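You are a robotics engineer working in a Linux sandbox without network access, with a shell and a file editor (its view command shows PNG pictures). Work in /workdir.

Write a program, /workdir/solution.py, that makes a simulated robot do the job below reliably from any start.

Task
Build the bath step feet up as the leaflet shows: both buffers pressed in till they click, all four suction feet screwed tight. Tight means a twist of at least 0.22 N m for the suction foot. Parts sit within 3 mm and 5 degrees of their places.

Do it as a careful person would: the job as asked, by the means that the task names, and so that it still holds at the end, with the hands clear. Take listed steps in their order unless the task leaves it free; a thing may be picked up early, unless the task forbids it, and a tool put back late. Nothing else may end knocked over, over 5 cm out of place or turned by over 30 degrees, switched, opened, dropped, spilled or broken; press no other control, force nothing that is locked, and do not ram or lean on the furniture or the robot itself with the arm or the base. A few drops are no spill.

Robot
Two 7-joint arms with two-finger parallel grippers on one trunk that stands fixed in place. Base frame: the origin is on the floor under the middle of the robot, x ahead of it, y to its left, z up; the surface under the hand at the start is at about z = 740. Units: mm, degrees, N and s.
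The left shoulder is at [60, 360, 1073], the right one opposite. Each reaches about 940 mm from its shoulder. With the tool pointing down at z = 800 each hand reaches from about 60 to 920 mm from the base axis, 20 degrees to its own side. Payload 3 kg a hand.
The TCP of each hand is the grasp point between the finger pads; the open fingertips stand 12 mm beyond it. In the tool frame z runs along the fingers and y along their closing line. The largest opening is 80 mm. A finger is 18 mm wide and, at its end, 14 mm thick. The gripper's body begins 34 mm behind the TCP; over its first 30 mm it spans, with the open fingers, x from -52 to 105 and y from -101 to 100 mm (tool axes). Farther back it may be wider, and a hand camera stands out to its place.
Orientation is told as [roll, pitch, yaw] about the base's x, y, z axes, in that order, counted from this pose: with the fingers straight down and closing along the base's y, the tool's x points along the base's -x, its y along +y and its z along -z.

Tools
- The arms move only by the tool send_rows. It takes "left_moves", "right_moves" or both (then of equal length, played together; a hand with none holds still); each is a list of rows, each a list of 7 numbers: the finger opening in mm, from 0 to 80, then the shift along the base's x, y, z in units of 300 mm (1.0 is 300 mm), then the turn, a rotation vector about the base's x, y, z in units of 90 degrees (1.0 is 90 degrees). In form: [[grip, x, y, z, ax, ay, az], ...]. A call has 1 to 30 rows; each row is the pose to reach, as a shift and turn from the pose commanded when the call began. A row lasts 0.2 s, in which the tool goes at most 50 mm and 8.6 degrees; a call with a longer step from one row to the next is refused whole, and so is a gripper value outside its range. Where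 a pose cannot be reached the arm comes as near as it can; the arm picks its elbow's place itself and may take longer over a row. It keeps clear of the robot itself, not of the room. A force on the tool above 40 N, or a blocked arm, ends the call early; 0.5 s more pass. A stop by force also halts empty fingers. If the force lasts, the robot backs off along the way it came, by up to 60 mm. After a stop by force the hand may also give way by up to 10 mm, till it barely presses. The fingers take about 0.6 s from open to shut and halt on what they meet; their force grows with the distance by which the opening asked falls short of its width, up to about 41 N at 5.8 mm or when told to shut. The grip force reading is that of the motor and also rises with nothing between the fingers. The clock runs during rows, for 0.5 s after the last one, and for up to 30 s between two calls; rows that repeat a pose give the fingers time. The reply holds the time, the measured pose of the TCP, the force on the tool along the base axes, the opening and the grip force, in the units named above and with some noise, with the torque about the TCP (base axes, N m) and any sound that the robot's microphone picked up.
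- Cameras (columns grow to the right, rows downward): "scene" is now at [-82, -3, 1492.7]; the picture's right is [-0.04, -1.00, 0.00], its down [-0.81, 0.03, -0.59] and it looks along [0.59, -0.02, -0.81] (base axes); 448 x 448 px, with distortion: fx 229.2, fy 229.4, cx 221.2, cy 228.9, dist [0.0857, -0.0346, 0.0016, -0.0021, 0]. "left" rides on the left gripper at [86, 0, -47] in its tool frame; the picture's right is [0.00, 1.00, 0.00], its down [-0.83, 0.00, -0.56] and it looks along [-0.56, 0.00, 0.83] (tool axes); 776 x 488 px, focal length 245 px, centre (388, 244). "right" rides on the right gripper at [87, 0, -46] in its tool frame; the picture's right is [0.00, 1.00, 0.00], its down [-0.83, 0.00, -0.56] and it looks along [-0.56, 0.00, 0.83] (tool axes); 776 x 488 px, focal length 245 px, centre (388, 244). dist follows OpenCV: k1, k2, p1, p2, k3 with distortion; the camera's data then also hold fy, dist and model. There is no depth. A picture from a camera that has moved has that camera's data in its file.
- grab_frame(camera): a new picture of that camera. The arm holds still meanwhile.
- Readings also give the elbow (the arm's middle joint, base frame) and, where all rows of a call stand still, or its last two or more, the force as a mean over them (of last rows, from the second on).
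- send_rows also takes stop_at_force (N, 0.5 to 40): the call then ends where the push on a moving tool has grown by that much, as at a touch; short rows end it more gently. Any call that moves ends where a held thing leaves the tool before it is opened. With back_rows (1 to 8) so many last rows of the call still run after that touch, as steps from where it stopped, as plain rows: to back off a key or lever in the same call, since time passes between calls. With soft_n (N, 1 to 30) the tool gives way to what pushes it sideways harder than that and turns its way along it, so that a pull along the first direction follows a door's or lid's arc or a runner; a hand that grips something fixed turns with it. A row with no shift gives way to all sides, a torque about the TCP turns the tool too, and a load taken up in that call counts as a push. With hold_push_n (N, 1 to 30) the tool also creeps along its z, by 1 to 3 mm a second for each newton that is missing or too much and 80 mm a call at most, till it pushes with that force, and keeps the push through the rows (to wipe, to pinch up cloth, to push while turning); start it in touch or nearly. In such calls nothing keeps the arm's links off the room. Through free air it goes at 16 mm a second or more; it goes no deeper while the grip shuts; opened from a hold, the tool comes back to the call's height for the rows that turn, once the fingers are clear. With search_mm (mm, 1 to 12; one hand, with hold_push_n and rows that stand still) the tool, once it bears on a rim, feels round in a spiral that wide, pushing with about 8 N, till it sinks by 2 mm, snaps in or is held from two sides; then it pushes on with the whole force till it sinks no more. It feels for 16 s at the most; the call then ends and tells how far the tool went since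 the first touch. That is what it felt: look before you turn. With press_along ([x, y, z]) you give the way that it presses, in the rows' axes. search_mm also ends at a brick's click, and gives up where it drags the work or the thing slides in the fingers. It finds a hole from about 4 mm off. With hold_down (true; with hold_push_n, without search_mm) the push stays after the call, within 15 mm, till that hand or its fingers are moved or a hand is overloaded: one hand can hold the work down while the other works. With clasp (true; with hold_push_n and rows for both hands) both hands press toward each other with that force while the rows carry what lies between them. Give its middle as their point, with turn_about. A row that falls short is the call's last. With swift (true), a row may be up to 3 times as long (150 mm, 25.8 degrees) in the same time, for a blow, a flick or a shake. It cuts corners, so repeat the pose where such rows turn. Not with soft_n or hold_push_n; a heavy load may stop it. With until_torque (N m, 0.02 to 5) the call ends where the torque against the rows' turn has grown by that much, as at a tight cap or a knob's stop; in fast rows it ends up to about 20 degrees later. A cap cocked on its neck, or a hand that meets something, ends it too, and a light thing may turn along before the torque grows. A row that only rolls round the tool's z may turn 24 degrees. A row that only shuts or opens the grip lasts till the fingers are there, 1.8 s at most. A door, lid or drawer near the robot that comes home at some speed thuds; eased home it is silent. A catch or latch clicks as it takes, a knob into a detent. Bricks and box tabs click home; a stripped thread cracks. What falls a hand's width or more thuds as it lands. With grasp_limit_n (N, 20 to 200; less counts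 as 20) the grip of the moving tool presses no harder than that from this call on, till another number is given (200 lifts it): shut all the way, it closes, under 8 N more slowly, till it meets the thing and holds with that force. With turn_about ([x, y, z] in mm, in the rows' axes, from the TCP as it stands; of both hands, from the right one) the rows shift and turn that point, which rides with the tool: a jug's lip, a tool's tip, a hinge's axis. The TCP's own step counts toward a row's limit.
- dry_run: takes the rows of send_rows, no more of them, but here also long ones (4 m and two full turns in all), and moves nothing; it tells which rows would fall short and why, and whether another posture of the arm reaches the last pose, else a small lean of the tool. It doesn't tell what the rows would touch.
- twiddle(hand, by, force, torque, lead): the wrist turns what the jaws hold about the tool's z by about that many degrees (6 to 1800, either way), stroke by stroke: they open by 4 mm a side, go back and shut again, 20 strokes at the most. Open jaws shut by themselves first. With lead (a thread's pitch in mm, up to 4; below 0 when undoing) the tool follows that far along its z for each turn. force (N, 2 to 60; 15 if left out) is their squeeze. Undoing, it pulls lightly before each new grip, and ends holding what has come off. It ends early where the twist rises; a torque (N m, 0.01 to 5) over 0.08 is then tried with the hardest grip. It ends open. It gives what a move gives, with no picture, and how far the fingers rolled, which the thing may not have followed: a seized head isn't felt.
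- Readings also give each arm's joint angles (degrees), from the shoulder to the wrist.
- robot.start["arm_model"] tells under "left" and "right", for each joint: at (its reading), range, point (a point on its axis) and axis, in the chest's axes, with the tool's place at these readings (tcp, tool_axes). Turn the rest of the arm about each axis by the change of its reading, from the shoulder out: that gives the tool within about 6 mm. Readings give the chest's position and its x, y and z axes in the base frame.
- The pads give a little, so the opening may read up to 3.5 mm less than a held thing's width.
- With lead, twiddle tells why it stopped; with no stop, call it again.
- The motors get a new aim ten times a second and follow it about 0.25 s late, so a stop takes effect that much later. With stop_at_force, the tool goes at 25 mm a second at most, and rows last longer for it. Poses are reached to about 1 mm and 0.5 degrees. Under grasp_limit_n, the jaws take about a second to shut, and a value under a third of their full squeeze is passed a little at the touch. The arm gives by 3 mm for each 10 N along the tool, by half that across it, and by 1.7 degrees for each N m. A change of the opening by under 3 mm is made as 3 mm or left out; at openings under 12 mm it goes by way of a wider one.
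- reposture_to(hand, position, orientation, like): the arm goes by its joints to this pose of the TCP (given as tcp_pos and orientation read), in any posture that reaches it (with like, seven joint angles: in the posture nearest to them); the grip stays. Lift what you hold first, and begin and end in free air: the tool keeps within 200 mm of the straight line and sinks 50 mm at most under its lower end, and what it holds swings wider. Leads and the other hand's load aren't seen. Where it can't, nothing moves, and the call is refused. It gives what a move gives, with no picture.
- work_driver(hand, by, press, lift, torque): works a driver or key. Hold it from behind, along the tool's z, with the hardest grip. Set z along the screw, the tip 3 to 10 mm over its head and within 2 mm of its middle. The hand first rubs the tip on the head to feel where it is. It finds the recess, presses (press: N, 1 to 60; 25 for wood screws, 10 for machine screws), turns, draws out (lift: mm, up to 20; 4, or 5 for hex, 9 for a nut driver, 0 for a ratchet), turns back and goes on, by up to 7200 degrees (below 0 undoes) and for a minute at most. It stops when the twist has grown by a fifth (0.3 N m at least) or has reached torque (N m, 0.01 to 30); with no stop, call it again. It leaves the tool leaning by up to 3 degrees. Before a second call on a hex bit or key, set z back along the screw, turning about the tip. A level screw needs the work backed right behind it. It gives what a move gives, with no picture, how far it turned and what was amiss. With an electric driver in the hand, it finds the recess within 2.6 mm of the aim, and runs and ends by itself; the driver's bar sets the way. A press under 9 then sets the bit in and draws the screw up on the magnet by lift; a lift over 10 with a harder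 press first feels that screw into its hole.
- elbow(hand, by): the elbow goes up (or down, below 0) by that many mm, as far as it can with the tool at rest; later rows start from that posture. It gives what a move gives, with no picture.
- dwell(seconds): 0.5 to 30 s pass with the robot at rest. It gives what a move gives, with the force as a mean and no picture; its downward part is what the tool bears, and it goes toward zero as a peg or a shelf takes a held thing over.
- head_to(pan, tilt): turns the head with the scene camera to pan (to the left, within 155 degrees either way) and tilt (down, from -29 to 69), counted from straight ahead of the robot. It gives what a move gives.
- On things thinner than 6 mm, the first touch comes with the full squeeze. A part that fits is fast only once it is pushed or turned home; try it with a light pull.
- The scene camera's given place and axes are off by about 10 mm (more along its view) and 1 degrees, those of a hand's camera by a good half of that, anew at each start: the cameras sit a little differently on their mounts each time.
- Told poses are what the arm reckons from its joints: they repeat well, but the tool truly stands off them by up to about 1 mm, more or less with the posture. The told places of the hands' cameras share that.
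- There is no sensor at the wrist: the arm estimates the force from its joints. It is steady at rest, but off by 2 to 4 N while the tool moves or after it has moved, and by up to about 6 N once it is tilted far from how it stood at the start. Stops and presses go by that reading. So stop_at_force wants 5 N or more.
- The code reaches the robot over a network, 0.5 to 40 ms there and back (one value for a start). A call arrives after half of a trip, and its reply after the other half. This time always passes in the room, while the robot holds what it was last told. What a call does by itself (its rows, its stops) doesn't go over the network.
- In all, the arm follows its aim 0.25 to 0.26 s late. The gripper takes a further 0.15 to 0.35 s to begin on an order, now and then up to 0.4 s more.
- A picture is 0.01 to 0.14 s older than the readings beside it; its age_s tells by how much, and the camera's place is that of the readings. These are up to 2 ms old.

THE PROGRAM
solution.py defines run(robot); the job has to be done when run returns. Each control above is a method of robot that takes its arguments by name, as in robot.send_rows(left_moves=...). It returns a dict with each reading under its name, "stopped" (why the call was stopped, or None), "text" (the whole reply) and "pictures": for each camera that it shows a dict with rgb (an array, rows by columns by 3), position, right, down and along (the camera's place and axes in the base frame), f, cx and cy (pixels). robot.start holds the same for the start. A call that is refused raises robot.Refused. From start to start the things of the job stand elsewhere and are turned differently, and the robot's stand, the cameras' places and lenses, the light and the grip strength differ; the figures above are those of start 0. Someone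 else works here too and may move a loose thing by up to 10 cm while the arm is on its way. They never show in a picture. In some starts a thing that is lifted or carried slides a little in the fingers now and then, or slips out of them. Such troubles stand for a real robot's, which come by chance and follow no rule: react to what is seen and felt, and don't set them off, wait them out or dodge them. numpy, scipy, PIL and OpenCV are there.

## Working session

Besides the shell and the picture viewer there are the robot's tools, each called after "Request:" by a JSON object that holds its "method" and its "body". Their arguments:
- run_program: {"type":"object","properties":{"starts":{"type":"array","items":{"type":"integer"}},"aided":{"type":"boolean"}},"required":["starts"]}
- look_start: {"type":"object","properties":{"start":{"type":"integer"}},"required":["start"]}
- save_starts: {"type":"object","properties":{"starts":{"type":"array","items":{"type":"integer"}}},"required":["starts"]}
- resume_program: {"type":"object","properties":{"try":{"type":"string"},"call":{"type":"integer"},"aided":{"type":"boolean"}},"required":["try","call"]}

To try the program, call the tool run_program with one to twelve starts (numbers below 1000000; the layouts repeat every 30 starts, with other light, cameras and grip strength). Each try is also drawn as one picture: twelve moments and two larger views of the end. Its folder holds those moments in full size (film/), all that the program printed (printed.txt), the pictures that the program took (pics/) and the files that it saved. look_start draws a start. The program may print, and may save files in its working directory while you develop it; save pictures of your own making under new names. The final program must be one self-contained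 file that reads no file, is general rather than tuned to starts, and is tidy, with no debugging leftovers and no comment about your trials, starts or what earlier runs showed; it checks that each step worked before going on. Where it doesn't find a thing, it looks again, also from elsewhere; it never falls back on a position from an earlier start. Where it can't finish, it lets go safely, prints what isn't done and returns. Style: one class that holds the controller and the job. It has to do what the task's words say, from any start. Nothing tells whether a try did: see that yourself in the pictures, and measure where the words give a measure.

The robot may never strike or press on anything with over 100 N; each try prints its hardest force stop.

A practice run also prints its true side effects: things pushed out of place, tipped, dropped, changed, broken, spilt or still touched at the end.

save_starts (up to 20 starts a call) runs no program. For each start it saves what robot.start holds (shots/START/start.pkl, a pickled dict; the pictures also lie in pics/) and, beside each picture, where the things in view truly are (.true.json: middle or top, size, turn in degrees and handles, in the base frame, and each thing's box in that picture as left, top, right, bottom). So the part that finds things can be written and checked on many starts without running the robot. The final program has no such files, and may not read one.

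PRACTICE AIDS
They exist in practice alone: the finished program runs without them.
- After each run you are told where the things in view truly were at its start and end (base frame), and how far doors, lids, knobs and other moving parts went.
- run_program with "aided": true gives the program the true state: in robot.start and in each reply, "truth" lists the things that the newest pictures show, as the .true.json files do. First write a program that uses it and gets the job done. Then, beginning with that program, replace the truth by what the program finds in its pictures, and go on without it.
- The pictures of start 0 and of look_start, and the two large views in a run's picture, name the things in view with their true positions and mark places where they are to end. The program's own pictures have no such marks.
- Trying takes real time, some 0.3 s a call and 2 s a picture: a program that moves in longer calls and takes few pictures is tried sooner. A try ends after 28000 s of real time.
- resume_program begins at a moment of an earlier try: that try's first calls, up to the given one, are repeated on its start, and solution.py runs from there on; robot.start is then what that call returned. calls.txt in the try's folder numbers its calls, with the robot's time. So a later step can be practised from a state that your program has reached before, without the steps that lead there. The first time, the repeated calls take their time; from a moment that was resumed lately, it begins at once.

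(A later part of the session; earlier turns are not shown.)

```bash
cd /workdir; sed -n 380,740p dev/main.py
```

```text
    if colour == "black":
        return (value < 0.5 * level) & (saturation * (value / 255) < 18)
    if colour == "pale":
        return (value > 0.5 * level) & (saturation < 75)
    low, high, least = {"yellow": (14, 34, 150), "teal": (72, 99, 85), "blue": (100, 122, 85)}[colour]
    return (hue >= low) & (hue <= high) & (saturation > least)


def ring_mean(image, inner, outer):
    offsets = np.arange(-int(outer), int(outer) + 1)
    radius = np.hypot(*np.meshgrid(offsets, offsets))
    kernel = ((radius >= inner) & (radius <= outer)).astype(np.float32)
    return cv2.filter2D(image.astype(np.float32), -1, kernel / kernel.sum())


def dark_spots(rgb, radius):
    """At each pixel: how much darker a disc of that radius is than its surround on all sides."""
    value = rgb.max(2)
    smooth = ring_mean(value, 0, 1.5)
    shifts = ring(radius + 3, 0, count=8)[:, :2].round().astype(int)
    surround = np.min([np.roll(smooth, shift, (0, 1)) for shift in shifts], 0)
    return 1 - ring_mean(value, 0, 0.7 * radius) / (surround + 1)


def peaks(score, least, places, apart=12, most=16):
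    tops = (score >= cv2.dilate(score, np.ones((2 * apart + 1,) * 2, np.uint8))) & (score > least)
    found = []
    for place in places[tops][np.argsort(-score[tops])]:
        if len(found) < most and all(np.linalg.norm(place - other) > apart for other in found):
            found.append(place)
    return found


def pairs(spots, distance, slack):
    """The middle and heading of every two spots that lie that far apart."""
    return [((a + b) / 2, np.degrees(np.arctan2(b[1] - a[1], b[0] - a[0])))
            for a, b in combinations(spots, 2) if abs(np.linalg.norm(b - a) - distance) < slack]


def spot_tread(view, mat):
    """The tread's place by its two sockets and its edges, or None."""
    rgb, free, places = plan_view(view, mat + TREAD.socket_top)
    score = dark_spots(rgb, TREAD.socket_radius) * (ring_mean(free, 0, 19) > 0.95)
    score *= ring_mean(has_colour(rgb, "pale", 0), 14, 30) > 0.8
    best, found = 0.3, None
    for middle, heading in pairs(peaks(score, 0.08, places), 90, 12):
        place = pose(*middle[:2], mat, yaw=heading % 180 - 90)
        for size in (3, 1):
            toward_eye = view.camera[:3, 3] - place[:3, 3]
            tries = []
            for share in np.linspace(-0.02, 0.02, 5) * size:
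                nearer = pose(*(share * toward_eye)) @ place
                guess = scan(view, tread_edges, nearer, (size, size, 0, 0, 0, size), steps=5)
                tries.append(fit(view, tread_edges, guess, (5, 5, 5, 1, 1, 2)))
            place, support = max(tries, key=lambda result: result[1])
            if support < 0.2:
                break
        if support > best:
            best, found = support, place
    return found


def levels(part, tread, spot):
    """The heights at which a loose part may rest at that spot: in the tread, or else on its rails,
    on the mat or beside the mat."""
    mat = tread[2, 3]
    if np.all(np.abs(apply(inv(tread), spot)[:2]) < TREAD.inner):
        return [mat + TREAD.floor]
    return [mat + part.rest] * bool(part.rest) + [mat, mat - MAT]


def fit_loose(view, part, place, heights):
    """Fits a part that rests at one of the heights, the likeliest first, on this line of sight."""
    shape, sight = shape_of(part), place[:3, 3] - view.camera[:3, 3]
    if part.span:
        spans, steps, spreads = (3, 3, 0, 0, 0, 1), 7, (5, 5, 2, 0, 1, 2)
    elif len(part.turns) == 1:
        spans, steps, spreads = (6, 6, 0, 0, 0, 12), 9, (5, 5, 0, 0, 0, 10)
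    else:
        spans, steps, spreads = (6, 6, 0, 0, 0, 0), 13, (5, 5, 0, 0, 0, 0)
    fits = []
    for rank, level in enumerate(heights):
        guess = pose(*sight * (level - place[2, 3]) / sight[2]) @ place
        found, support = fit(view, shape, scan(view, shape, guess, spans, steps), spreads)
        fits.append((found, support - 0.04 * rank))
    return max(fits, key=lambda result: result[1])


def distinct(fits, least):
    """Of fits (part, place, support), the best one at each spot as (part, place), the clearest first."""
    found = []
    for part, place, support in sorted(fits, key=lambda result: -result[2]):
        if support > least and all(np.linalg.norm((place - other)[:2, 3]) > 20 for _, other in found):
            found.append((part, place))
    return found


def colour_plan(view, part, z):
    """The view's plan on the level z: its colours, where it has the part's, and each pixel's place."""
    rgb, free, places = plan_view(view, z)
    return rgb, has_colour(rgb, part.colour, np.percentile(rgb.max(2)[free], 65)) & free, places


def spot_parts(view, part, tread):
    """The loose parts of one kind that stand the right way up in the view."""
    bottom = tread[2, 3] + part.rest
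    rgb, colour, places = colour_plan(view, part, bottom + part.height)
    radius = part.width / 2
    if part in (BUFFER, FOOT):
        score = ring_mean(colour, 0, radius - 2) - 0.5 * ring_mean(colour, radius + 2, radius + 6)
        spots = peaks(score, 0.55, places, apart=int(radius))
    else:
        spots = peaks(dark_spots(rgb, HOLE) * (ring_mean(colour, 7, 11) > 0.7), 0.2, places)
    guesses = pairs(spots, part.span, 0.08 * part.span) if part.span else [(spot, 0) for spot in spots]
    return distinct([(part, *fit_loose(view, part, pose(*middle[:2], bottom, yaw=heading),
                                       levels(part, tread, middle)[:2 if part.rest else 1]))
                     for middle, heading in guesses], least=0.35)


def spot_toppled(view, part, tread):
    """The round parts of one kind that have fallen over, sought among patches of their colour."""
    rgb, colour, places = colour_plan(view, part, tread[2, 3] + 14)
    score = ring_mean(colour, 0, 12)
    if part.colour == "pale":
        value = rgb.max(2).astype(np.float32)
        score = 3 * (score > 0.4) * ring_mean(np.abs(value - ring_mean(value, 0, 8)) / (value + 20), 0, 16)
    fits = []
    for spot, fallen in product(peaks(score, 0.3, places, apart=14, most=24), TOPPLED[part.name]):
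        level = levels(part, tread, spot)[:1]
        for heading in range(0, 360, 24) if len(fallen.turns) == 1 else [0]:
            guess = scan(view, shape_of(fallen), pose(*spot[:2], *level, yaw=heading), (12, 12, 0, 0, 0, 0), 13)
            fits.append((fallen, *fit_loose(view, fallen, guess, level)))
    return distinct(fits, least=0.42)


def calibrate(views, sightings):
    """From several views of the tread: the correction of the camera's mount, and the tread's place."""
    def relative(view, values):
        return inv(view.told @ pose(*values[:6])) @ pose(*values[6:9], yaw=values[9])

    def corner_gaps(values):
        return np.concatenate([
            (pixels(view, apply(relative(view, values), corners))
             - pixels(view, apply(inv(view.camera) @ place, corners))).ravel()
            for view, place in zip(views, sightings)])

    def edge_gaps(values):
        return np.concatenate([misfit(view, matched, relative(view, values))
                               for view, matched in zip(views, matches)])

    corners = [(x, y, TREAD.boss_top) for x, y in RODS + SOCKETS]
    values = np.r_[np.zeros(6), vector(sightings[0])[[0, 1, 2, 5]]]
    values = least_squares(corner_gaps, values, loss="soft_l1").x
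    for reach in (3, 2, 1.5):
        matches = [match_edges(view, tread_edges, view.camera @ relative(view, values), reach)
                   for view in views]
        values = least_squares(edge_gaps, values, loss="cauchy", f_scale=reach / 5).x
    return pose(*values[:6]), pose(*values[6:9], yaw=values[9])


# -------------------------------------------------------------------------------- the job

class StepBuilder:
    """Drives the two arms and builds the step. Setbacks are raised as RuntimeError."""

    def __init__(self, robot):
        self.robot = robot
        self.reading = dict(robot.start)
        self.clicked = False    # whether the part in work has clicked
        self.turned = 0         # how far the part in work has been screwed down
        self.built = []         # (part, its place in the tread's frame)
        self.cleared = []       # spots where a round part has stood, so that there is room for one
        self.doubtful = []      # places where a part was seen from afar, but could not be taken
        self.snags = []         # where the fingertips met something unseen
        self.arms = [self.new_arm(name) for name in ("right", "left")]

    def new_arm(self, name):
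        aim = np.array([*self.reading[f"{name}_tcp_pos"], *self.reading[f"{name}_orientation"]])
        mount = inv(pose(*aim)) @ camera_pose(self.reading["pictures"][name])
        return Record(name=name, side=SIDE[name], aim=aim, opening=80.0, mount=mount,
                      correction=np.eye(4), tread=None, loose=[], parked=False,
                      held=None, in_hand=None, taken_from=None)

    # The arms

    def measured(self, arm):
        now = pose(*self.reading[f"{arm.name}_tcp_pos"], *self.reading[f"{arm.name}_orientation"])
        return vector(now, arm.aim[5])

    def holds(self, arm, width):
        """Shuts the fingers and tells whether they have met something that wide."""
        self.move(arm, opening=0)
        return abs(self.reading[f"{arm.name}_opening"] - (width - 1.5)) < 3.5

    def move(self, arm, *targets, opening=None, pace=45, spin=8, rest=0, **options):
        """Goes through the targets at so many mm and degrees a row. False if it was stopped."""
        arm.opening = arm.opening if opening is None else min(opening, 80)
        path = [arm.aim]
        for target in targets:
            gap = target - path[-1]
            count = np.ceil(max(np.linalg.norm(gap[:3]) / pace, np.linalg.norm(gap[3:]) / spin))
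            path += list(np.linspace(path[-1], target, int(count) + 1)[1:])
        path = (path[1:] or path) + path[-1:] * rest
        for first in range(0, len(path), 30):
            rows = [self.row(arm, place) for place in path[first:first + 30]]
            reply = self.robot.send_rows(**{f"{arm.name}_moves": rows}, **options)
            self.reading.update(reply)
            self.clicked |= any(line.startswith("heard") and ("snap" in line or "click" in line)
                                for line in reply["text"].splitlines())
            if reply["stopped"]:
                arm.aim = self.measured(arm)
                if arm.held and "left the tool" in reply["stopped"]:
                    part, arm.held = arm.held, None
                    raise RuntimeError(f"the {part.name} slipped out of the fingers")
                return False
            arm.aim = path[first:first + 30][-1]
        return True

    @staticmethod
    def row(arm, place):
        turn = Rotation.from_matrix((pose(*place) @ inv(pose(*arm.aim)))[:3, :3])
        values = [arm.opening, *(place - arm.aim)[:3] / 300, *turn.as_rotvec(degrees=True) / 90]
        return [float(value) for value in values]

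    def go(self, arm, *targets, **options):
        """A move through free air, which has to arrive."""
        arrived = self.move(arm, *targets, **options)
        if not arrived or np.linalg.norm((self.measured(arm) - arm.aim)[:3]) > 6:
            arm.aim = self.measured(arm)
            raise RuntimeError(f"the {arm.name} hand did not get to where it was sent")

    def travel(self, arm, target, opening=None):
        """Up, across over the rods, and down; the other arm gets out of the way first."""
        for other in self.arms:
            if other is not arm and not other.parked:
                self.park(other)
        arm.parked = False
        self.fly(arm, target, opening)

    @staticmethod
    def level(arm):
        return (TABLE + MAT if arm.tread is None else arm.tread[2, 3]) + TRAVEL

    def fly(self, arm, target, opening=None):
        gap = target - arm.aim
        near = np.linalg.norm(gap[:2]) < 10 and np.linalg.norm(gap[3:]) < 5
        over = [raised(place, max(self.level(arm) - place[2], 0)) for place in (arm.aim, target) if not near]
        self.go(arm, *over, target, opening=opening, rest=1)

    def park(self, arm):
        treads = [other.tread for other in self.arms if other.tread is not None]
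        middle = treads[0][1, 3] if treads else 0
        self.fly(arm, np.array([520, middle + arm.side * 480, TABLE + 270, 0, 0, 0]), opening=80)
        arm.parked = True

    def feel_down(self, arm, z, pace=4):
        """Lowers the hand to that height or till it touches. Tells how far over z it ended."""
        self.move(arm, raised(arm.aim, z - self.measured(arm)[2]), pace=pace, stop_at_force=TOUCH)
        return self.measured(arm)[2] - z

    def press(self, arm, lowest, slide=0, done=lambda: False):
        """Pushes down, that far in one slide and then by steps, till the push is firm, the TCP is
        that low or it is done. Takes the load off again and tells the height reached."""
        going = slide <= 0 or self.move(arm, raised(arm.aim, -slide), pace=5, rest=1)
        for _ in range(40):
            spare = FIRM - np.linalg.norm(self.reading[f"{arm.name}_ft_force"])
            left = self.measured(arm)[2] - lowest
            if not going or spare < 3 or left < 2 or done():
                break
            going = self.move(arm, raised(arm.aim, -min(spare / STIFFNESS, left, 9)), pace=4, rest=2)
        reached = self.measured(arm)[2]
        self.move(arm, raised(arm.aim, reached - arm.aim[2]), pace=8)
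        return reached

    def creep_to(self, arm, goal, heights):
        """Comes down on the goal by stages, each of which takes out what the last one left."""
        self.go(arm, raised(goal, heights[0]), pace=10)
        for last, height in zip(heights, heights[1:]):
            error = raised(goal, last) - self.measured(arm)
            self.go(arm, raised(arm.aim + error, height - last), pace=5)

    # Looking

    def look(self, arm):
        picture = self.robot.grab_frame(camera=arm.name)["pictures"][arm.name]
        view = make_view(picture, arm.correction)
        view.hand = view.told @ inv(arm.mount)
        boxes = finger_boxes(self.reading[f"{arm.name}_opening"]) + HAND_BOXES[:1]
        return masked(view, [apply(view.hand, box_points(*box)) for box in boxes])

    def built_bodies(self, arm):
        return [apply(arm.tread @ place, body(part)) for part, place in self.built]

    def find_tread(self, arm):
        middle = np.mean([self.robot.start[f"{name}_tcp_pos"] for name in SIDE], 0)
        for dy, dx in product((0, -170, 170, -340, 340), (-30, 90, -130)):
            self.travel(arm, np.array([middle[0] + dx, middle[1] + dy, TABLE + 240, 0, 0, 0]))
            place = spot_tread(self.look(arm), TABLE + MAT)
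            if place is not None:
                return place
        raise RuntimeError("the tread is nowhere to be seen")

    def calibrate_arm(self, arm, tread):
        """Looks at the tread from several sides, to learn how the camera truly sits."""
        views, sightings = [], []
        for offset in ((0, 0, 185, 0, 0, -80), (30, 0, 200, 0, 32, 0), (0, 0, 185, 0, 0, 80),
                       (-60, 0, 200, 0, -15, 0), (20, 30, 210, 0, 20, -50), (20, -30, 210, 0, 20, 50)):
            self.travel(arm, np.r_[tread[:3, 3], 0, 0, 0] + offset)
            view = self.look(arm)
            place = spot_tread(view, tread[2, 3])
            if place is not None:
                turned = abs(vector(inv(tread) @ place)[5]) > 90
                views.append(view)
                sightings.append(place @ pose(yaw=180 * turned))
            if len(views) == 4:
                arm.correction, arm.tread = calibrate(views, sightings)
                return
        raise RuntimeError(f"the {arm.name} camera does not show the tread well enough")

    def track_tread(self, arm, view):
        """Measures the tread anew, for it has some play in its jig."""
        held = [apply(view.hand @ arm.in_hand, body(arm.held))] if arm.held else []
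        view = masked(view, self.built_bodies(arm) + held)
        guess = scan(view, tread_edges, arm.tread, (3, 3, 0, 0, 0, 1), steps=7)
        place, support = max((fit(view, tread_edges, arm.tread, (1, 1, 0.1, 0, 0, 0.4), start)
                              for start in (arm.tread, guess)), key=lambda result: result[1])
        if support < 0.25:
            raise RuntimeError("the tread is not where it was")
        arm.tread = pose(*place[:2, 3], arm.tread[2, 3], yaw=vector(place)[5])
        return place

    def track_held(self, arm, view):
        """Measures how the part sits in the fingers, where it may have slid or tipped."""
        shape = shape_of(arm.held)
        pads = pose(*inv(arm.in_hand)[:3, 3])

        def shape_about_pads(eye):
            edges = shape(eye + pads[:3, 3])
            return np.c_[edges[:, :3] - pads[:3, 3], edges[:, 3:]]

        before = view.hand @ arm.in_hand @ pads
        place, support = fit(view, shape_about_pads, before, (1, 1, 0.5, 0.3, 0.7, 0.1))
        guess = scan(view, shape_about_pads, before, (12, 0, 12, 0, 24, 0), steps=25)
        slid, slid_support = fit(view, shape_about_pads, guess, (2, 1, 2, 0.3, 3, 0.1))
        if slid_support > support + 0.08:
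            place, support = slid, slid_support
        if support < 0.25:
            raise RuntimeError(f"the {arm.held.name} does not sit right in the fingers")
        arm.in_hand = inv(view.hand) @ place @ inv(pads)

    def missing(self, part):
        """How many parts of this kind are still to be put on."""
        return sum(len(places) for kind, places in STEPS if kind is part) - sum(
            kind is part for kind, _ in self.built)

    def survey(self, arm, dx, dy, sought=None):
        """Looks over the table from beside the tread and notes the loose parts there. Where too few
        of the sought kind stand there, it looks for toppled ones as well."""
        x, y, mat = arm.tread[:3, 3]
        self.travel(arm, np.array([x + dx, y + arm.side * dy, mat + 235, 0, 0, 0]), opening=80)
        view = masked(self.look(arm), self.built_bodies(arm))
```

```bash
cd /workdir; sed -n 740,1059p dev/main.py
```

```text
        view = masked(self.look(arm), self.built_bodies(arm))
        arm.loose = []
        for part in filter(self.missing, (LONG_BRACE, CROSS_BRACE, FOOT, SPACER, BUFFER, TUBE)):
            found = spot_parts(view, part, arm.tread)
            view = masked(view, [apply(place, body(part)) for _, place in found])
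            arm.loose += found
        if sought and not sought.span and sum(seen is sought for seen, _ in arm.loose) < self.missing(sought):
            arm.loose += spot_toppled(view, sought, arm.tread)

    def find(self, part):
        """The arm that is to take a part of this kind, the way that part rests, and its place.
        A place that has given trouble counts only as seen from another viewpoint."""
        def is_sought(seen):
            return seen.name.endswith(part.name)

        arms = sorted(self.arms, key=lambda arm: not any(is_sought(seen) for seen, _ in arm.loose))
        for (allowed, viewpoint), arm in product(enumerate(VIEWPOINTS), arms):
            self.survey(arm, *viewpoint, sought=part)
            finds = [(sum(np.linalg.norm((place - other)[:2, 3]) < 8 for other in self.doubtful), seen, place)
                     for seen, place in arm.loose
                     if is_sought(seen) and arm.side * (place[1, 3] - arm.tread[1, 3]) > -160]
            doubts, seen, place = min(finds, key=lambda find: find[0], default=(np.inf, None, None))
            if doubts <= allowed:
                return arm, seen, place
        raise LookupError(f"no {part.name} that can be taken is to be seen")

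    # Taking a part

    def obstacles(self, arm, leave_out):
        """Sets of points that the hand must keep clear of."""
        fixed = [segment((*rod, TREAD.floor), (*rod, TREAD.rod_top + 4), 8)[:, :3] for rod in RODS]
        fixed += [rectangle(*TREAD.outer, TREAD.rim, 8)[:, :3]]
        x, y, mat = arm.tread[:3, 3]
        leaflet = box_points((x + 230, y - 220, mat), (x + 235, y + 260, mat + 120), step=20)
        loose = [apply(place, body(part)) for part, place in arm.loose
                 if np.linalg.norm((place - leave_out)[:2, 3]) > 15]
        return [apply(arm.tread, points) for points in fixed] + [leaflet] + loose + self.snags + self.built_bodies(arm)

    @staticmethod
    def awkwardness(arm, hand, part, obstacles):
        """How ill a pose of the hand suits taking or leaving a part, by the room and the wrist's turn."""
        low, high = YAW_RANGE[arm.name]
        if not low <= hand[5] <= high:
            return np.inf
        return crowding(pose(*hand), part.width + 18, obstacles) + 0.3 * abs(hand[5])

    def plan_grasp(self, arm, part, place):
        """The hand's best pose for holding a part at that place. Where there is no room for leaning
        back to a toppled part, it is taken from straight above."""
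        grips = [(0, pose(yaw=turn) @ pose(*part.grip)) for turn in part.turns]
        if part.grip[4] == BACK:
            ends = (0, 180) if part.colour in ("pale", "yellow") else (0,)
            grips = [(0, pose(yaw=end) @ grip) for _, grip in grips for end in ends]
            grips += [(250, grip @ pose(pitch=-BACK) @ pose(yaw=turn)) for _, grip in grips for turn in (0, 180)]
        floor = min(place[2, 3], arm.tread[2, 3]) if part.rest else place[2, 3]
        obstacles, plans = self.obstacles(arm, leave_out=place), []
        for cost, grip in grips:
            grasp = vector(place @ grip)
            grasp[2] = max(grasp[2], floor + tip_depth(grasp[4]) + 2)
            plans.append((cost + self.awkwardness(arm, grasp, part, obstacles), grasp))
        return min(plans, key=lambda plan: plan[0])[1]

    def take(self, arm, part, place):
        """Grips the part at that place, after a look from close by."""
        grasp = self.plan_grasp(arm, part, place)
        to_grasp = inv(place) @ pose(*grasp)
        self.travel(arm, raised(grasp, 50), opening=part.width + 18)
        self.doubtful.append(place)
        view = masked(self.look(arm), self.built_bodies(arm))
        place, support = fit_loose(view, part, place, levels(part, arm.tread, place[:3, 3]))
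        if support < 0.3:
            raise RuntimeError(f"the {part.name} is no longer where it was")
        grasp = vector(place @ to_grasp, grasp[5])
        self.go(arm, raised(grasp, 35))
        if self.feel_down(arm, grasp[2], pace=5) > 5:
            tips = [(0, side * (arm.opening / 2 + 7), -FINGERTIP[1]) for side in (-1, 1)]
            self.snags.append(apply(pose(*self.measured(arm)), tips))
            raise RuntimeError(f"something is in the way of the fingers at the {part.name}")
        if not self.holds(arm, part.width):
            raise RuntimeError(f"the fingers did not close on the {part.name}")
        self.doubtful.pop()
        self.cleared += [] if part.span else [place[:3, 3]]
        arm.held, arm.in_hand, arm.taken_from = part, inv(to_grasp), grasp
        if part.grip[4] != BACK:
            view = self.look(arm)
            place, _ = fit_loose(view, part, place, [place[2, 3]])
            x, _, z, _, pitch, _ = vector(inv(view.hand) @ place @ pose(yaw=vector(to_grasp)[5]))
            arm.in_hand = pose(x, 0, z, 0, pitch, 0)

    def set_up(self, arm):
        """Puts a toppled part down where there is room: on its end if the hand took it leaning back,
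        or else so that it can be taken that way next."""
        part, leaning = arm.held, arm.taken_from[4] < BACK / 2
        obstacles = self.obstacles(arm, leave_out=pose(*arm.taken_from) @ arm.in_hand)
        plans = []
        for spot, dx, dy, yaw in product(self.cleared, (-25, 0, 25), (-25, 0, 25), range(-150, 151, 30)):
            if np.linalg.norm(spot - arm.aim[:3]) < 300 and spot[2] < arm.tread[2, 3] + 3:
                hand = np.array([spot[0] + dx, spot[1] + dy, 0, 0, FORWARD * leaning, yaw])
                hand[2] = spot[2] - apply(pose(*hand) @ arm.in_hand, body(part))[:, 2].min()
                then = hand if leaning else vector(pose(*hand) @ arm.in_hand @ pose(*part.grip))
                plans.append((sum(self.awkwardness(arm, place, part, obstacles) for place in (hand, then)), hand))
        hand = min(plans, key=lambda plan: plan[0])[1]
        self.travel(arm, raised(hand, 30))
        self.feel_down(arm, hand[2] - 4, pace=3)
        arm.held = None

    def let_go(self, arm):
        """Sets down what the hand holds where it came from, opens and rises."""
        try:
            if arm.held:
                self.fly(arm, raised(arm.taken_from, 30))
                self.feel_down(arm, arm.taken_from[2] - 8, pace=3)
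        except RuntimeError as setback:
            print(f"While setting down: {setback}.")
        arm.held = None
        self.move(arm, opening=max(arm.opening, self.reading[f"{arm.name}_opening"] + 16))
        self.rise(arm)

    def rise(self, arm):
        self.move(arm, raised(arm.aim, max(self.level(arm) - arm.aim[2], 0)))

    # Putting it in its place

    def line_up(self, arm, seat, height):
        """Holds the part at that height over its seat and looks; a brace is held a little inward,
        not to hide its rods. Gives the hand's pose with the part seated."""
        inward = np.r_[(arm.tread - arm.tread @ seat)[:2, 3], 0, 0, 0, 0] * (0.3 if arm.held.span else 0)
        goal = vector(arm.tread @ seat @ inv(arm.in_hand))
        for _ in range(3):
            self.travel(arm, raised(goal, height) + inward)
            view = self.look(arm)
            self.track_held(arm, view)
            seen = vector(self.track_tread(arm, view) @ seat @ inv(arm.in_hand), goal[5])
            last, goal = goal, seen + self.measured(arm) - vector(view.hand, goal[5])
            if np.abs(goal - last).max() < 3:
                break
        return goal

    def jiggle(self, arm, end):
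        """On the way to a pose just past a catch, feels for the hole with strokes through the middle."""
        swing = 0.7 if arm.held.span else 0
        strokes = []
        for k, middle in enumerate(np.linspace(raised(arm.aim, end[2] - arm.aim[2]), end, 29)):
            reach, heading = 2.2 * np.sin(k * np.pi / 3.5), k * np.pi / 28
            strokes.append(middle + [reach * np.cos(heading), reach * np.sin(heading), 0,
                                     0, 0, swing * np.sin(k * np.pi * 3 / 7)])
        self.move(arm, *strokes)

    def put_on(self, arm, seat):
        """Slides the held part onto its rods or into its socket, as far as the grip can take it.
        Tells how far over its seat that leaves it."""
        part = arm.held
        grasp = self.plan_grasp(arm, part, arm.tread @ seat)
        seat = pose(*seat[:3, 3], yaw=vector(inv(arm.tread) @ pose(*grasp))[5])
        entry = (TREAD.socket_top if part is BUFFER else TREAD.rod_top) - part.seat
        for _ in range(3):
            goal = self.line_up(arm, seat, entry + 18)
            self.creep_to(arm, goal, entry + np.array([14, 8, 3]))
            if part is TUBE:
                went_on = self.start_tube(arm, goal[2] + entry)
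            else:
                went_on = (not part.span or self.start_brace(arm, goal[2])) and self.sink(arm, goal[2] + part.proud)
            if went_on:
                return self.measured(arm)[2] - goal[2]
        raise RuntimeError(f"the {part.name} does not go on")

    def sink(self, arm, z):
        """Lowers a part that fits loosely till the TCP is at z. False if it stays caught."""
        for _ in range(3):
            if self.feel_down(arm, z - 3, pace=3) < 5.5:
                return True
            self.jiggle(arm, raised(arm.aim, -2.5))
        return False

    def start_brace(self, arm, z):
        """Takes a brace, which is seated with the TCP at z, past the tips and the shoulders of its rods.
        An end that catches tips it in the fingers, so it is looked at and levelled before it wedges."""
        ends = [(end * arm.held.span / 2, 0, 0) for end in (-1, 1)]
        for ledge in (TREAD.rod_top, TREAD.rod_shoulder):
            past = z + ledge - arm.held.seat - 5
            for _ in range(4):
                self.feel_down(arm, past, pace=3)
                view, before = self.look(arm), arm.in_hand
                self.track_held(arm, view)
                level = vector(pose(*arm.aim) @ before @ inv(arm.in_hand), arm.aim[5])
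                if apply(inv(arm.tread) @ view.hand @ arm.in_hand, ends)[:, 2].max() < ledge - 2.3:
                    self.move(arm, level)
                    break
                self.jiggle(arm, raised(level, max(past - level[2], -2.5)))
            else:
                return False
        return True

    def start_tube(self, arm, z):
        """Forces a tube, which meets its rod with the TCP at z, down till the palm nears the rod."""
        if self.press(arm, z - 12) > z - 5 and self.move(arm, raised(arm.aim, 8), stop_at_force=TOUCH):
            return False
        lowest = arm.tread[2, 3] + TREAD.rod_top - HAND_BOXES[0][0][2] + 8
        self.press(arm, lowest + 12, slide=arm.aim[2] - lowest)
        return True

    def over_seat(self, arm, part, seat):
        """Looks how far over its seat a part is. None if the seat is empty."""
        view = masked(self.look(arm), self.built_bodies(arm))
        shape, place = shape_of(part), arm.tread @ seat
        fits = [fit(view, shape, scan(view, shape, place @ pose(z=z), (2, 2, 0, 0, 0, 0), steps=5),
                    (1, 1, 2, 0.3, 0.3, 0.3)) for z in np.arange(0, part.proud + 3, 4)]
        found, support = max(fits, key=lambda result: result[1])
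        return found[2, 3] - place[2, 3] if support > 0.38 else None

    def click_home(self, arm, seat):
        """Presses a buffer with the shut fingertips till it clicks."""
        top = apply(arm.tread @ seat, (0, 0, BUFFER.height + BUFFER.proud))
        touch = np.r_[top + [0, 0, FINGERTIP[1]], 0, 0, arm.aim[5]]
        for dx in (0, 3, -3):
            if self.clicked:
                break
            self.go(arm, raised(arm.aim, touch[2] + 8 - arm.aim[2]))
            self.go(arm, raised(touch, 8) + [dx, 0, 0, 0, 0, 0], opening=0, rest=4)
            self.feel_down(arm, touch[2] - 4, pace=3)
            self.press(arm, touch[2] - 8, done=lambda: self.clicked)
        if not self.clicked:
            raise RuntimeError("a buffer did not click")

    def push_home(self, arm, seat, proud):
        """Pushes a tube down its rod from above, with the fingertips astride the rod and the hand
        leaning, so that the rod passes the palm."""
        lean = 40
        home = vector(arm.tread @ seat @ pose(z=TUBE.height + tip_depth(lean), pitch=lean, yaw=90 * arm.side))
        clear = max(TREAD.rod_top - TUBE.seat - TUBE.height, proud) + 20
        self.go(arm, raised(arm.aim, home[2] + clear - arm.aim[2]))
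        self.go(arm, raised(home, clear), opening=14)
        self.feel_down(arm, home[2] + proud - 2, pace=5)
        if self.press(arm, home[2] - 6, slide=arm.aim[2] - home[2]) > home[2] + 3:
            raise RuntimeError("a leg tube does not go all the way down")

    def screw_tight(self, arm, seat):
        """Turns a foot down clockwise, half a turn a stroke, till two tries running meet its stop."""
        x, y, z = apply(arm.tread @ seat, FOOT.grip[:3])
        full, stops, start = 360 * THREAD.turns, 0, 90
        while stops < 2:
            if self.turned > 1.5 * full:
                raise RuntimeError("a suction foot does not get tight")
            height = z + FOOT.proud - THREAD.pitch * min(self.turned, full) / 360
            self.go(arm, np.array([x, y, height, 0, 0, start]), spin=23)
            if not self.holds(arm, FOOT.width):
                raise RuntimeError("the fingers did not close on the suction foot")
            end = np.array([x, y, height - 2 - THREAD.pitch * (start + 90) / 360, 0, 0, -90])
            spin = 23 if 180 < self.turned + start + 90 < full - 120 else 6 if stops else 10
            free = self.move(arm, raised(arm.aim, -2), end, spin=spin, until_torque=TIGHT)
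            stroke = start - self.measured(arm)[5]
            self.turned += stroke
            stops = 0 if free else stops + 1 if stroke < 20 else 1
            start = 90 if free else arm.aim[5] + 10
            self.move(arm, opening=FOOT.width + 12)
        if self.turned < full - 360:
            raise RuntimeError("a suction foot is stuck before it is down")

    def drive_home(self, arm, part, seat, proud):
        """Lets go of a part that is that far over its seat, makes it fast and looks that it sits right."""
        arm.held = None
        self.move(arm, opening=part.width + 16)
        if part is BUFFER:
            self.click_home(arm, seat)
        elif part is TUBE:
            self.push_home(arm, seat, proud)
        elif part is FOOT:
            self.screw_tight(arm, seat)
        self.rise(arm)
        for yaw in (60, -60, 0):
            proud = self.over_seat(arm, part, seat)
            if proud is not None and abs(proud) < 3:
                return
            self.travel(arm, np.r_[apply(arm.tread @ seat, (0, 0, TRAVEL - part.seat)), 0, 0, yaw])
        raise RuntimeError(f"the {part.name} is not seen in its place")

    def mount(self, part, x, y, yaw):
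        """Gets one part into its place, and starts over after a setback."""
        seat, proud = pose(x, y, part.seat, yaw=yaw), None
        self.clicked, self.turned = False, 0
        for _ in range(10):
            try:
                if proud is None:
                    arm, seen, place = self.find(part)
                    self.take(arm, seen, place)
                    if seen is not part:
                        self.set_up(arm)
                        self.let_go(arm)
                        continue
                    proud = self.put_on(arm, seat)
                self.drive_home(arm, part, seat, proud)
                self.built.append((part, seat))
                return
            except RuntimeError as setback:
                print(f"Trying again: {setback}.")
            arm = next(arm for arm in self.arms if not arm.parked)
            at_seat = not arm.held and np.linalg.norm(arm.aim[:2] - (arm.tread @ seat)[:2, 3]) < 40
            self.let_go(arm)
            proud = self.over_seat(arm, part, seat) if at_seat else None
        raise RuntimeError(f"the {part.name} could not be put on")

    def run(self):
        jobs = [(part, place) for part, places in STEPS for place in places]
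        try:
            tread = self.find_tread(self.arms[0])
            for arm in self.arms:
                self.calibrate_arm(arm, tread)
                self.survey(arm, *VIEWPOINTS[0])
            for part, place in jobs:
                self.mount(part, *place)
        except (RuntimeError, LookupError, self.robot.Refused) as failure:
            print(f"Stopped: {failure}. Not done:", ", ".join(part.name for part, _ in jobs[len(self.built):]))
            self.let_go(next(arm for arm in self.arms if not arm.parked))
        for arm in self.arms:
            if not arm.parked:
                self.park(arm)


def run(robot):
    StepBuilder(robot).run()
```

```bash
cd /workdir/dev; cat hooks.py build.sh which.py x1.py; cat t21.py; cat rp.py; cat t19.py
```

```text
# ---- development hooks (not part of the final program)
import pickle, sys, time, traceback, builtins
np.set_printoptions(precision=2, suppress=True, linewidth=220, legacy='1.25')
STATES = []
LOG = open('log.txt', 'w')
def log(*a): builtins.print(*a, file=LOG, flush=True)
def print(*a): log(*a); builtins.print(*a)
def _who(n=2):
    f = sys._getframe(n); names = []
    while f and len(names) < 2:
        if f.f_code.co_name not in ('move', 'go', 'fly', 'look', 'wrapped', '<lambda>', '<genexpr>', '<listcomp>', 'send_rows', 'grab_frame'): names.append(f.f_code.co_name)
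        f = f.f_back
    return '<'.join(names)
def nm(p):
    if not p: return None
    for vs in TOPPLED.values():
        for k, v in enumerate(vs):
            if v is p: return f'{v.name}{k}'
    return p.name
class Spy:
    def __init__(s, robot): s.r = robot; s.start = robot.start; s.Refused = robot.Refused; s.n = 0; s.pics = 0; s.truth = None; s.picture = None
    def __getattr__(s, k): return getattr(s.r, k)
    def send_rows(s, **kw):
        r = s.r.send_rows(**kw); s.n += 1
        h = 'left' if 'left_moves' in kw else 'right'
        extra = [l.split('; the commanded')[0] for l in r['text'].split('\n') if "joints allow" not in l and not l.startswith(("stops so far", "clock", 'left_', 'right_', 'chest', 'head pan'))]
        extra = [e.replace('the force on the tool changed by as much as was asked', 'touch') for e in extra if e]
        log(f"  #{s.n} t{r['clock']} {_who()} {h[0]} {r[h+'_tcp_pos']} {r[h+'_orientation']} F{r[h+'_ft_force']} T{r[h+'_wrist_torque']} o{r[h+'_opening']}".replace(', ', ' '), *extra)
        return r
    def grab_frame(s, camera):
        r = s.r.grab_frame(camera=camera); s.n += 1; s.pics += 1
        s.truth = r.get('truth')
        b = s.b; arm = [a for a in b.arms if a.name == camera][0]
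        STATES.append(dict(n=s.n, who=_who(), arm={**vars(arm), 'held': nm(arm.held), 'loose': [(nm(p), q) for p, q in arm.loose]}, built=[(nm(p), q) for p, q in b.built],
                           cleared=list(b.cleared), reading={k: v for k, v in b.reading.items() if k not in ('pictures', 'arm_model', 'truth')}, truth=s.truth,
                           pic={k: v for k, v in r['pictures'][camera].items() if k != 'rgb'}))
        log(f"  #{s.n} PIC {s.pics} {_who()}")
        return r
_fit = fit
FITS = []
def fit(*a, **k):
    r = _fit(*a, **k); FITS.append(r[1]); return r
def _wrap(name, after):
    inner = getattr(StepBuilder, name)
    def wrapped(self, *a, **k):
        FITS.clear(); t = time.process_time()
        try: r = inner(self, *a, **k)
        except RuntimeError: log('*', name, 'FAILED', np.round(FITS[-4:], 2)); raise
        log('*', name, after(self, r, *a), f'cpu{time.process_time()-t:.1f}')
        return r
    setattr(StepBuilder, name, wrapped)
def _truth(s, part, p):
    c = [t for t in s.robot.truth or [] if part.name.endswith(t['name'])]
    if not c: return ''
    t = min(c, key=lambda t: np.linalg.norm(np.array(t['centre']) - p)); return f"TRUE {t['centre']} yaw{t['yaw']} tilt{t['tilt']}"
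_wrap('calibrate_arm', lambda s, r, arm, *a: (arm.name, vector(arm.correction), vector(arm.tread)))
_wrap('track_tread', lambda s, r, arm, v: (vector(r), np.round(FITS, 2)))
_wrap('track_held', lambda s, r, arm, v: (arm.held.name, vector(arm.in_hand), np.round(FITS, 2), apply(v.hand @ arm.in_hand, [0, 0, arm.held.height / 2]), _truth(s, arm.held, v.hand[:3, 3])))
_wrap('survey', lambda s, r, arm, *a: ' '.join(f"{nm(p)[:4] if 'topp' not in p.name else nm(p)}({q[0,3]:.0f},{q[1,3]:.0f})" for p, q in arm.loose))
_wrap('take', lambda s, r, arm, part, place: (nm(part), vector(place), vector(arm.in_hand), np.round(FITS, 2), _truth(s, part, place[:3, 3])))
_wrap('put_on', lambda s, r, arm, seat: (arm.held.name, 'over seat', round(r, 1)))
_wrap('start_brace', lambda s, r, *a: r)
_wrap('over_seat', lambda s, r, arm, part, seat: (part.name, r and round(r, 1), np.round(max(FITS), 2), np.round(FITS[0], 2)))
_wrap('mount', lambda s, r, part, *a: f"=========== {part.name} {a} t={s.reading['clock']}")
def job(b): b.run()
def run(robot):
    spy = Spy(robot); spy.b = StepBuilder(spy)
    try: job(spy.b)
    except Exception: print(traceback.format_exc())
    finally: pickle.dump(STATES, open('states.pkl', 'wb'))
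    print('BUILT', len(spy.b.built), 'clock', spy.b.reading['clock'])
cd /workdir/dev; cat main.py hooks.py "$@" > ../solution.py; python -c "import ast;ast.parse(open('/workdir/solution.py').read())"

WHICH = {(617.1, 285.9, 1021.2): 0, (573.3, 296.5, 1042.3): 1, (631.2, 242.6, 1063.2): 2, (524.8, 230.0, 1085.6): 3, (588.5, 327.4, 1044.4): 4, (591.1, 212.7, 998.6): 5, (500.8, 215.4, 1034.2): 6, (521.7, 308.1, 993.4): 7, (564.6, 275.5, 1041.2): 8, (628.3, 286.6, 1098.4): 9, (616.1, 254.8, 1096.9): 10, (549.0, 246.0, 1051.4): 11, (610.3, 233.5, 1054.9): 12, (600.5, 314.8, 994.3): 13, (632.7, 239.1, 1080.8): 14, (590.3, 246.0, 1004.4): 15, (593.1, 275.0, 1050.5): 16, (528.6, 299.4, 1019.7): 17, (617.5, 269.1, 1051.7): 18, (566.5, 226.6, 1002.1): 19}
def which(b): return WHICH[min(WHICH, key=lambda p: np.linalg.norm(np.subtract(p, b.robot.start["left_tcp_pos"])))]

def prepare(b):
    tread = b.find_tread(b.arms[0])
    for arm in b.arms:
        b.calibrate_arm(arm, tread); b.survey(arm, *VIEWPOINTS[0])
def braces(b):
    prepare(b)
    inner = StepBuilder.line_up
    offset = [np.zeros(6)]
    StepBuilder.line_up = lambda s, *a: inner(s, *a) + offset.pop() if offset else inner(s, *a)
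    for part, seat in ((LONG_BRACE, pose(-68, 0, 64, yaw=90)), (CROSS_BRACE, pose(0, -115, 72))):
        for dx, dy, dyaw in ((0, 0, 0), (1.5, 0, 0), (0, -1.7, 0), (0, 0, 0.9), (-1.5, 2, -0.6)):
            offset[:] = [np.array([dx, dy, 0, 0, 0, dyaw])]
            try:
                if not any(a.held for a in b.arms):
                    arm, seen, place = b.find(part); b.take(arm, seen, place)
                t = b.reading['clock']; log('OFFSET', dx, dy, dyaw)
                r = b.put_on(arm, seat)
                print(part.name[:5], dx, dy, dyaw, 'ok', round(r, 1), round(b.reading['clock'] - t), round(vector(arm.in_hand)[4], 1))
                b.move(arm, raised(arm.aim, 70), pace=15)
            except RuntimeError as e:
                print(part.name, dx, dy, dyaw, e); b.let_go(arm)
        b.let_go(arm)
def true_loose(b, arm, view, part):
    out = []
    for t in b.robot.truth:
        if t['name'] != part.name or t['tilt'] < 30: continue
        fallen = TOPPLED[part.name][-1 if t['tilt'] > 150 else 0]
        c = np.array(t['centre']); lv = levels(part, arm.tread, c)[0]
        fits = [fit(view, shape_of(fallen), pose(c[0], c[1], lv, yaw=h), (2, 2, 0, 0, 0, 10)) for h in range(0, 360, 10)]
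        q, su = max(fits, key=lambda r: r[1]); out.append((fallen, q))
    return out
def drops(b, kinds):
    k = which(b); rng = np.random.default_rng(k)
    tread = b.find_tread(b.arms[0]); arm = b.arms[kinds[0] in (TUBE, SPACER)]
    b.calibrate_arm(arm, tread); b.survey(arm, *VIEWPOINTS[0])
    todo = [(p, q) for kind in kinds for p, q in [(p, q) for p, q in arm.loose if p is kind][:2]]
    for j, (part, place) in enumerate(todo):
        try:
            b.take(arm, part, place); arm.held = None
            if j % 2 == 0:
                rows = [b.row(arm, raised(arm.aim, min(42 * (i + 1), 168))) for i in range(5)]
                for r in rows[1 + k % 2:]: r[0] = 70.0
                b.reading.update(b.robot.send_rows(**{arm.name + '_moves': rows})); arm.aim = b.measured(arm); arm.opening = 70
            else:
                b.go(arm, raised(arm.aim, 60))
                b.go(arm, arm.aim + [0, 0, -10, 0, 45 if part is TUBE else 70, 0] + np.r_[0, 0, 0 if part is TUBE else 20, 0, 0, 0]); b.move(arm, opening=70); b.rise(arm)
        except RuntimeError as e: print('drop', e); b.let_go(arm)
    for vp in VIEWPOINTS[::-1]: b.survey(arm, *vp)
    def state(): return [(t['name'][:6], t['centre'], t['tilt']) for t in b.robot.truth if t['tilt'] > 8]
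    print('dropped', state())
    for k in range(6):
        view = b.look(arm)
        fallen = [f for kind in (TUBE, SPACER, BUFFER, FOOT) for f in true_loose(b, arm, view, kind)]
        if BUFFER in kinds: fallen += spot_toppled(masked(view, [apply(q, body(p)) for p, q in arm.loose]), BUFFER, arm.tread)[:max(0, 2 - sum(p is BUFFER for p, _ in arm.loose))]
        fallen = [f for f in fallen if arm.side * (f[1][1, 3] - arm.tread[1, 3]) > 0]
        if not fallen: break
        arm.loose += fallen
        seen, place = fallen[k % len(fallen)]
        try:
            b.take(arm, seen, place); g = arm.taken_from; b.set_up(arm); h = arm.aim; b.let_go(arm)
            print(nm(seen), g.round(), '->', h.round())
        except RuntimeError as e: print(nm(seen), e); b.let_go(arm)
        b.survey(arm, *VIEWPOINTS[0]); log('now', state())
    print('left', state())
def job(b):
    k = which(b)
    if k in (5, 0, 9): braces(b)
    else: drops(b, (TUBE, SPACER) if k % 2 else (BUFFER, FOOT))
from t20 import *
def tints(rgb,free):
    f=rgb.astype(np.float32)+8
    t=np.log(f[...,1]/np.sqrt(f[...,0]*f[...,2]))
    return t
ims=[]
def detect(v,z):
    rgb,free,places=plan_view(v,z)
    t=tints(rgb,free); mat=np.percentile(t[free & (np.abs(places[...,0]-560)<130)],65)
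    metal=(np.clip((mat-cv2.GaussianBlur(t,(0,0),1.5))/0.03,0,1)*free).astype(np.float32)
    best=np.zeros(t.shape,np.float32); head=best.copy()
    for h in range(0,180,15):
        f=lambda *a:cv2.filter2D(metal,-1,bar(h,*a))
        sur=np.sort([f(-22,22,15,21),f(-22,22,-21,-15),f(28,34,-9,9),f(-34,-28,-9,9)],0)
        sc=f(-23,23,-9,9)-sur[2:].mean(0)
        head[sc>best]=h; best=np.maximum(best,sc)
    return best,head,places,rgb,metal
for run,st,n,s,fallen in cases():
    b,arm,v=setup(s); b.travel=lambda *a,**k:None; b.survey(arm,0,0)
    v=masked(v,b.built_bodies(arm)+[apply(q,body(p)) for p,q in arm.loose])
    sc,head,places,rgb,metal=detect(v,arm.tread[2,3]+22)
    out=[]
    for p in peaks(sc,0.1,places,20,4):
        i,j=(p[:2]-places[0,0,:2]).astype(int); d=min((p[:2]-f for f in fallen),key=np.linalg.norm)
        out.append(f"{sc[i,j]:.2f}"+(f"[T {d[0]:.0f},{d[1]:.0f} h{head[i,j]:.0f}]" if np.linalg.norm(d)<25 else f"({p[0]:.0f},{p[1]:.0f})"))
    print(st,n,np.round(arm.aim[:2]),len(fallen),*out)
    if n in (175,181,53,55,54,56):
      for f in fallen:
        i,j=(f-places[0,0,:2]).astype(int); c=lambda a:cv2.resize(a[i-50:i+50,j-50:j+50],None,fx=2,fy=2)
        ims.append(np.vstack([c(rgb[...,::-1].copy()),cv2.cvtColor(c((metal*255).astype(np.uint8)),cv2.COLOR_GRAY2BGR)]))
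grid(ims,8)
from off import *
PARTS={p.name:p for p,_ in STEPS}; PARTS.update({f'{v.name}{k}':v for vs in TOPPLED.values() for k,v in enumerate(vs)})
def states(run,start=None):
    d=glob.glob(f'/workdir/runs/{run:03d}_'+('*' if start is None else f'start{start}'))[0]
    S=pickle.load(open(d+'/states.pkl','rb'))
    for s,f in zip(S,[f for f in sorted(glob.glob(d+'/pics/*.png'),key=lambda f:int(os.path.basename(f).split('_')[0])) if '/000_' not in f]): s['file']=f
    return {s['n']:s for s in S}
def setup(s):
    """builder, arm and view as they were at that picture"""
    b=StepBuilder.__new__(StepBuilder); b.reading=s['reading']
    arm=Record(**s['arm']); arm.held=PARTS.get(arm.held); arm.loose=[(PARTS[n],q) for n,q in arm.loose]
    b.built=[(PARTS[n],q) for n,q in s['built']]; b.arms=[arm]; b.doubtful=[]; b.snags=[]; b.cleared=s.get('cleared',[])
    pic=dict(s['pic']); pic['rgb']=cv2.imread(s['file'])[...,::-1]
    b.robot=Record(grab_frame=lambda camera:{'pictures':{camera:pic}})
    return b,arm,b.look(arm)
def crop(im,box,s): return im[box[1]*s:box[3]*s,box[0]*s:box[2]*s]
def grid(ims,cols,out='/tmp/m.png'):
    H=max(i.shape[0] for i in ims); W=max(i.shape[1] for i in ims)
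    ims=[cv2.copyMakeBorder(i,0,H-i.shape[0],0,W-i.shape[1],0) for i in ims]
    while len(ims)%cols: ims.append(np.zeros_like(ims[0]))
    cv2.imwrite(out,np.vstack([np.hstack(ims[i:i+cols]) for i in range(0,len(ims),cols)]))
from rp import *
import main, collections
rec=[]
main_distinct=main.distinct
def spy(fits,least):
    rec[:]=[fits]; return main_distinct(fits,least)
main.distinct=spy
KIND={p.name:p for p,_ in STEPS}
for st in (2,3,7,10,11,12,14):
    S=states(20,st); seen=set()
    for n,s in S.items():
        if not s['who'].startswith('survey'): continue
        fallen=[t for t in s['truth'] if t['tilt']>30 and not (t['tilt']>150 and t['name'] in ('spacer','leg tube'))]
        key=(tuple(tuple(t['centre']) for t in fallen),tuple(np.round(s['arm']['aim'][:2],-1)))
        kinds={t['name'] for t in fallen}-{'leg tube'}
        if not kinds or key in seen or abs(s['arm']['aim'][1]+45)<250: continue
        seen.add(key)
        b,arm,v=setup(s); b.travel=lambda *a,**k:None; b.survey(arm,0,0)
        v=masked(v,[apply(q,body(p)) for p,q in arm.loose])
        for k in kinds:
            ups=[(q[:2,3].round()) for p,q in arm.loose if p.name==k and min(np.linalg.norm(q[:2,3]-t['centre'][:2]) for t in fallen)<25]
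            spot_toppled(v,KIND[k],arm.tread); F=sorted(rec[0],key=lambda f:-f[2])
            out=[]
            for t in fallen:
                if t['name']!=k: continue
                near=[f for f in F if np.linalg.norm(f[1][:2,3]-t['centre'][:2])<20]
                out.append((t['centre'][:2],t['tilt'],)+((TOPPLED[k].index(near[0][0]) if len(TOPPLED[k])==1 else [x is near[0][0] for x in TOPPLED[k]].index(True),round(float(np.linalg.norm(near[0][1][:2,3]-t['centre'][:2])),1),round(near[0][2],2)) if near else ('none',)))
            far=[f for f in F if all(np.linalg.norm(f[1][:2,3]-t['centre'][:2])>=20 for t in fallen)]
            print(st,n,k[:4],out,'false',round(far[0][2],2) if far else None,'asUp' if ups else '',ups or '')
```

View /workdir/start0/pics/000_scene.png

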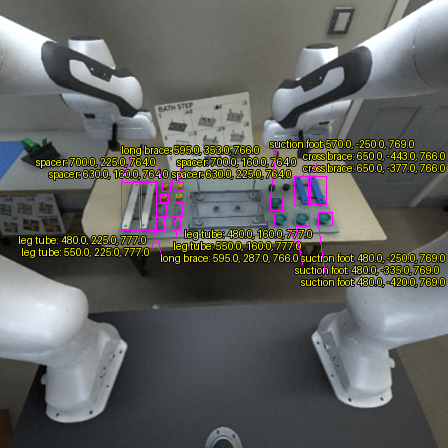

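```bash
cd /workdir/dev; cat t20.py off.py; ls ../runs
```

```text
from rp import *
import main
def cases():
    for run,st in ((19,8),(20,7),(20,11)):
        S=states(run,st); seen=set()
        for n,s in S.items():
            if not s['who'].startswith('survey'): continue
            fallen=[t['centre'][:2] for t in s['truth'] if 30<t['tilt']<150 and t['name']=='leg tube']
            key=(str(fallen),tuple(np.round(s['arm']['aim'][:2],-1)))
            if not fallen or key in seen: continue
            seen.add(key); yield run,st,n,s,fallen
def bar(heading,u0,u1,v0,v1):
    o=np.arange(-40,41); x,y=np.meshgrid(o,o,indexing='ij'); c,s=np.cos(np.radians(heading)),np.sin(np.radians(heading))
    u,v=c*x+s*y,c*y-s*x
    k=((u>=u0)&(u<=u1)&(v>=v0)&(v<=v1)).astype(np.float32); return k/k.sum()
def streaks(rgb,free):
    g=np.log(cv2.GaussianBlur(rgb.astype(np.float32).mean(2),(0,0),1.2)+10)
    gx,gy=np.gradient(g); best=np.zeros(g.shape,np.float32); head=best.copy()
    for h in range(0,180,15):
        c,s=np.cos(np.radians(h)),np.sin(np.radians(h))
        e=np.tanh(np.abs(c*gy-s*gx)/0.03)-np.tanh(np.abs(c*gx+s*gy)/0.03)
        e=(e*free).astype(np.float32)
        f=lambda *a:cv2.filter2D(e,-1,bar(h,*a))
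        sc=f(-20,20,-13,13)-np.maximum(np.maximum(f(28,38,-13,13),f(-38,-28,-13,13)),0)
        head[sc>best]=h; best=np.maximum(best,sc)
    return best,head
if __name__=='__main__':
  for run,st,n,s,fallen in cases():
    b,arm,v=setup(s); b.travel=lambda *a,**k:None; b.survey(arm,0,0)
    v=masked(v,b.built_bodies(arm)+[apply(q,body(p)) for p,q in arm.loose])
    rgb,free,places=plan_view(v,arm.tread[2,3]+18)
    t=time.time(); sc,head=streaks(rgb,free); t=time.time()-t
    out=[]
    for p in peaks(sc,0.1,places,20,5):
        i,j=(p[:2]-places[0,0,:2]).astype(int); d=min(np.linalg.norm(p[:2]-f) for f in fallen)
        F=TOPPLED['leg tube'][0]; lv=levels(TUBE,arm.tread,p)[:1]
        q,su=fit_loose(v,F,pose(*p[:2],*lv,yaw=head[i,j]),lv)
        d2=min(np.linalg.norm(q[:2,3]-f) for f in fallen)
        out.append(f"{sc[i,j]:.2f}/{su:.2f}"+(f"[T {d:.0f} {d2:.0f}]" if d<25 else f"({p[0]:.0f},{p[1]:.0f})"))
    print(st,n,np.round(arm.aim[:2]),len(fallen),f'{t:.1f}s',*out)
import pickle,sys,time,glob,os
from main import *
import main
np.set_printoptions(precision=2,suppress=True,linewidth=200,legacy='1.25')
def load(p): return pickle.load(open(p,'rb'))
def mk(p,hand,corr=np.eye(4),opening=None,handpose=None):
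    v=make_view(p,corr)
    r=p.get('reading')
    H=handpose if handpose is not None else pose(*r[hand+'_tcp_pos'],*r[hand+'_orientation'])
    o=opening if opening is not None else r[hand+'_opening']
    v.hand=H
    return masked(v,[apply(H,box_points(*b)) for b in finger_boxes(o)+HAND_BOXES[:1]])
def draw(v,items,s=2,mask=True):
    im=v.rgb[...,::-1].copy()
    if mask: im[v.cover>0]=(im[v.cover>0]*0.6+np.array([60,0,60])).clip(0,255).astype(np.uint8)
    im=cv2.resize(im,None,fx=s,fy=s,interpolation=cv2.INTER_CUBIC)
    for shape,pl in items:
        P,uv,n=visible_edges(v,shape,pl)
        if not len(P): continue
        e=edge_strength(v,uv[None],n)[0]
        for (u,w),k in zip(uv,e): cv2.circle(im,(int(round((u+.5)*s-.5)),int(round((w+.5)*s-.5))),1,(0,255,0) if k>.4 else (0,0,255),-1)
    return im
002_start1
003_start1
004_start0
005_start0
006_start1
007_start1
008_start1
009_start1
010_start1
011_start1
012_start0
013_start0
014_start0
015_start2
016_start2
016_start3
017_start2
018_start2
019_start0
019_start1
019_start3
019_start4
019_start5
019_start6
019_start7
019_start8
020_start0
020_start1
020_start10
020_start11
020_start12
020_start14
020_start2
020_start3
020_start4
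020_start5
020_start7
020_start9
021_start1
```

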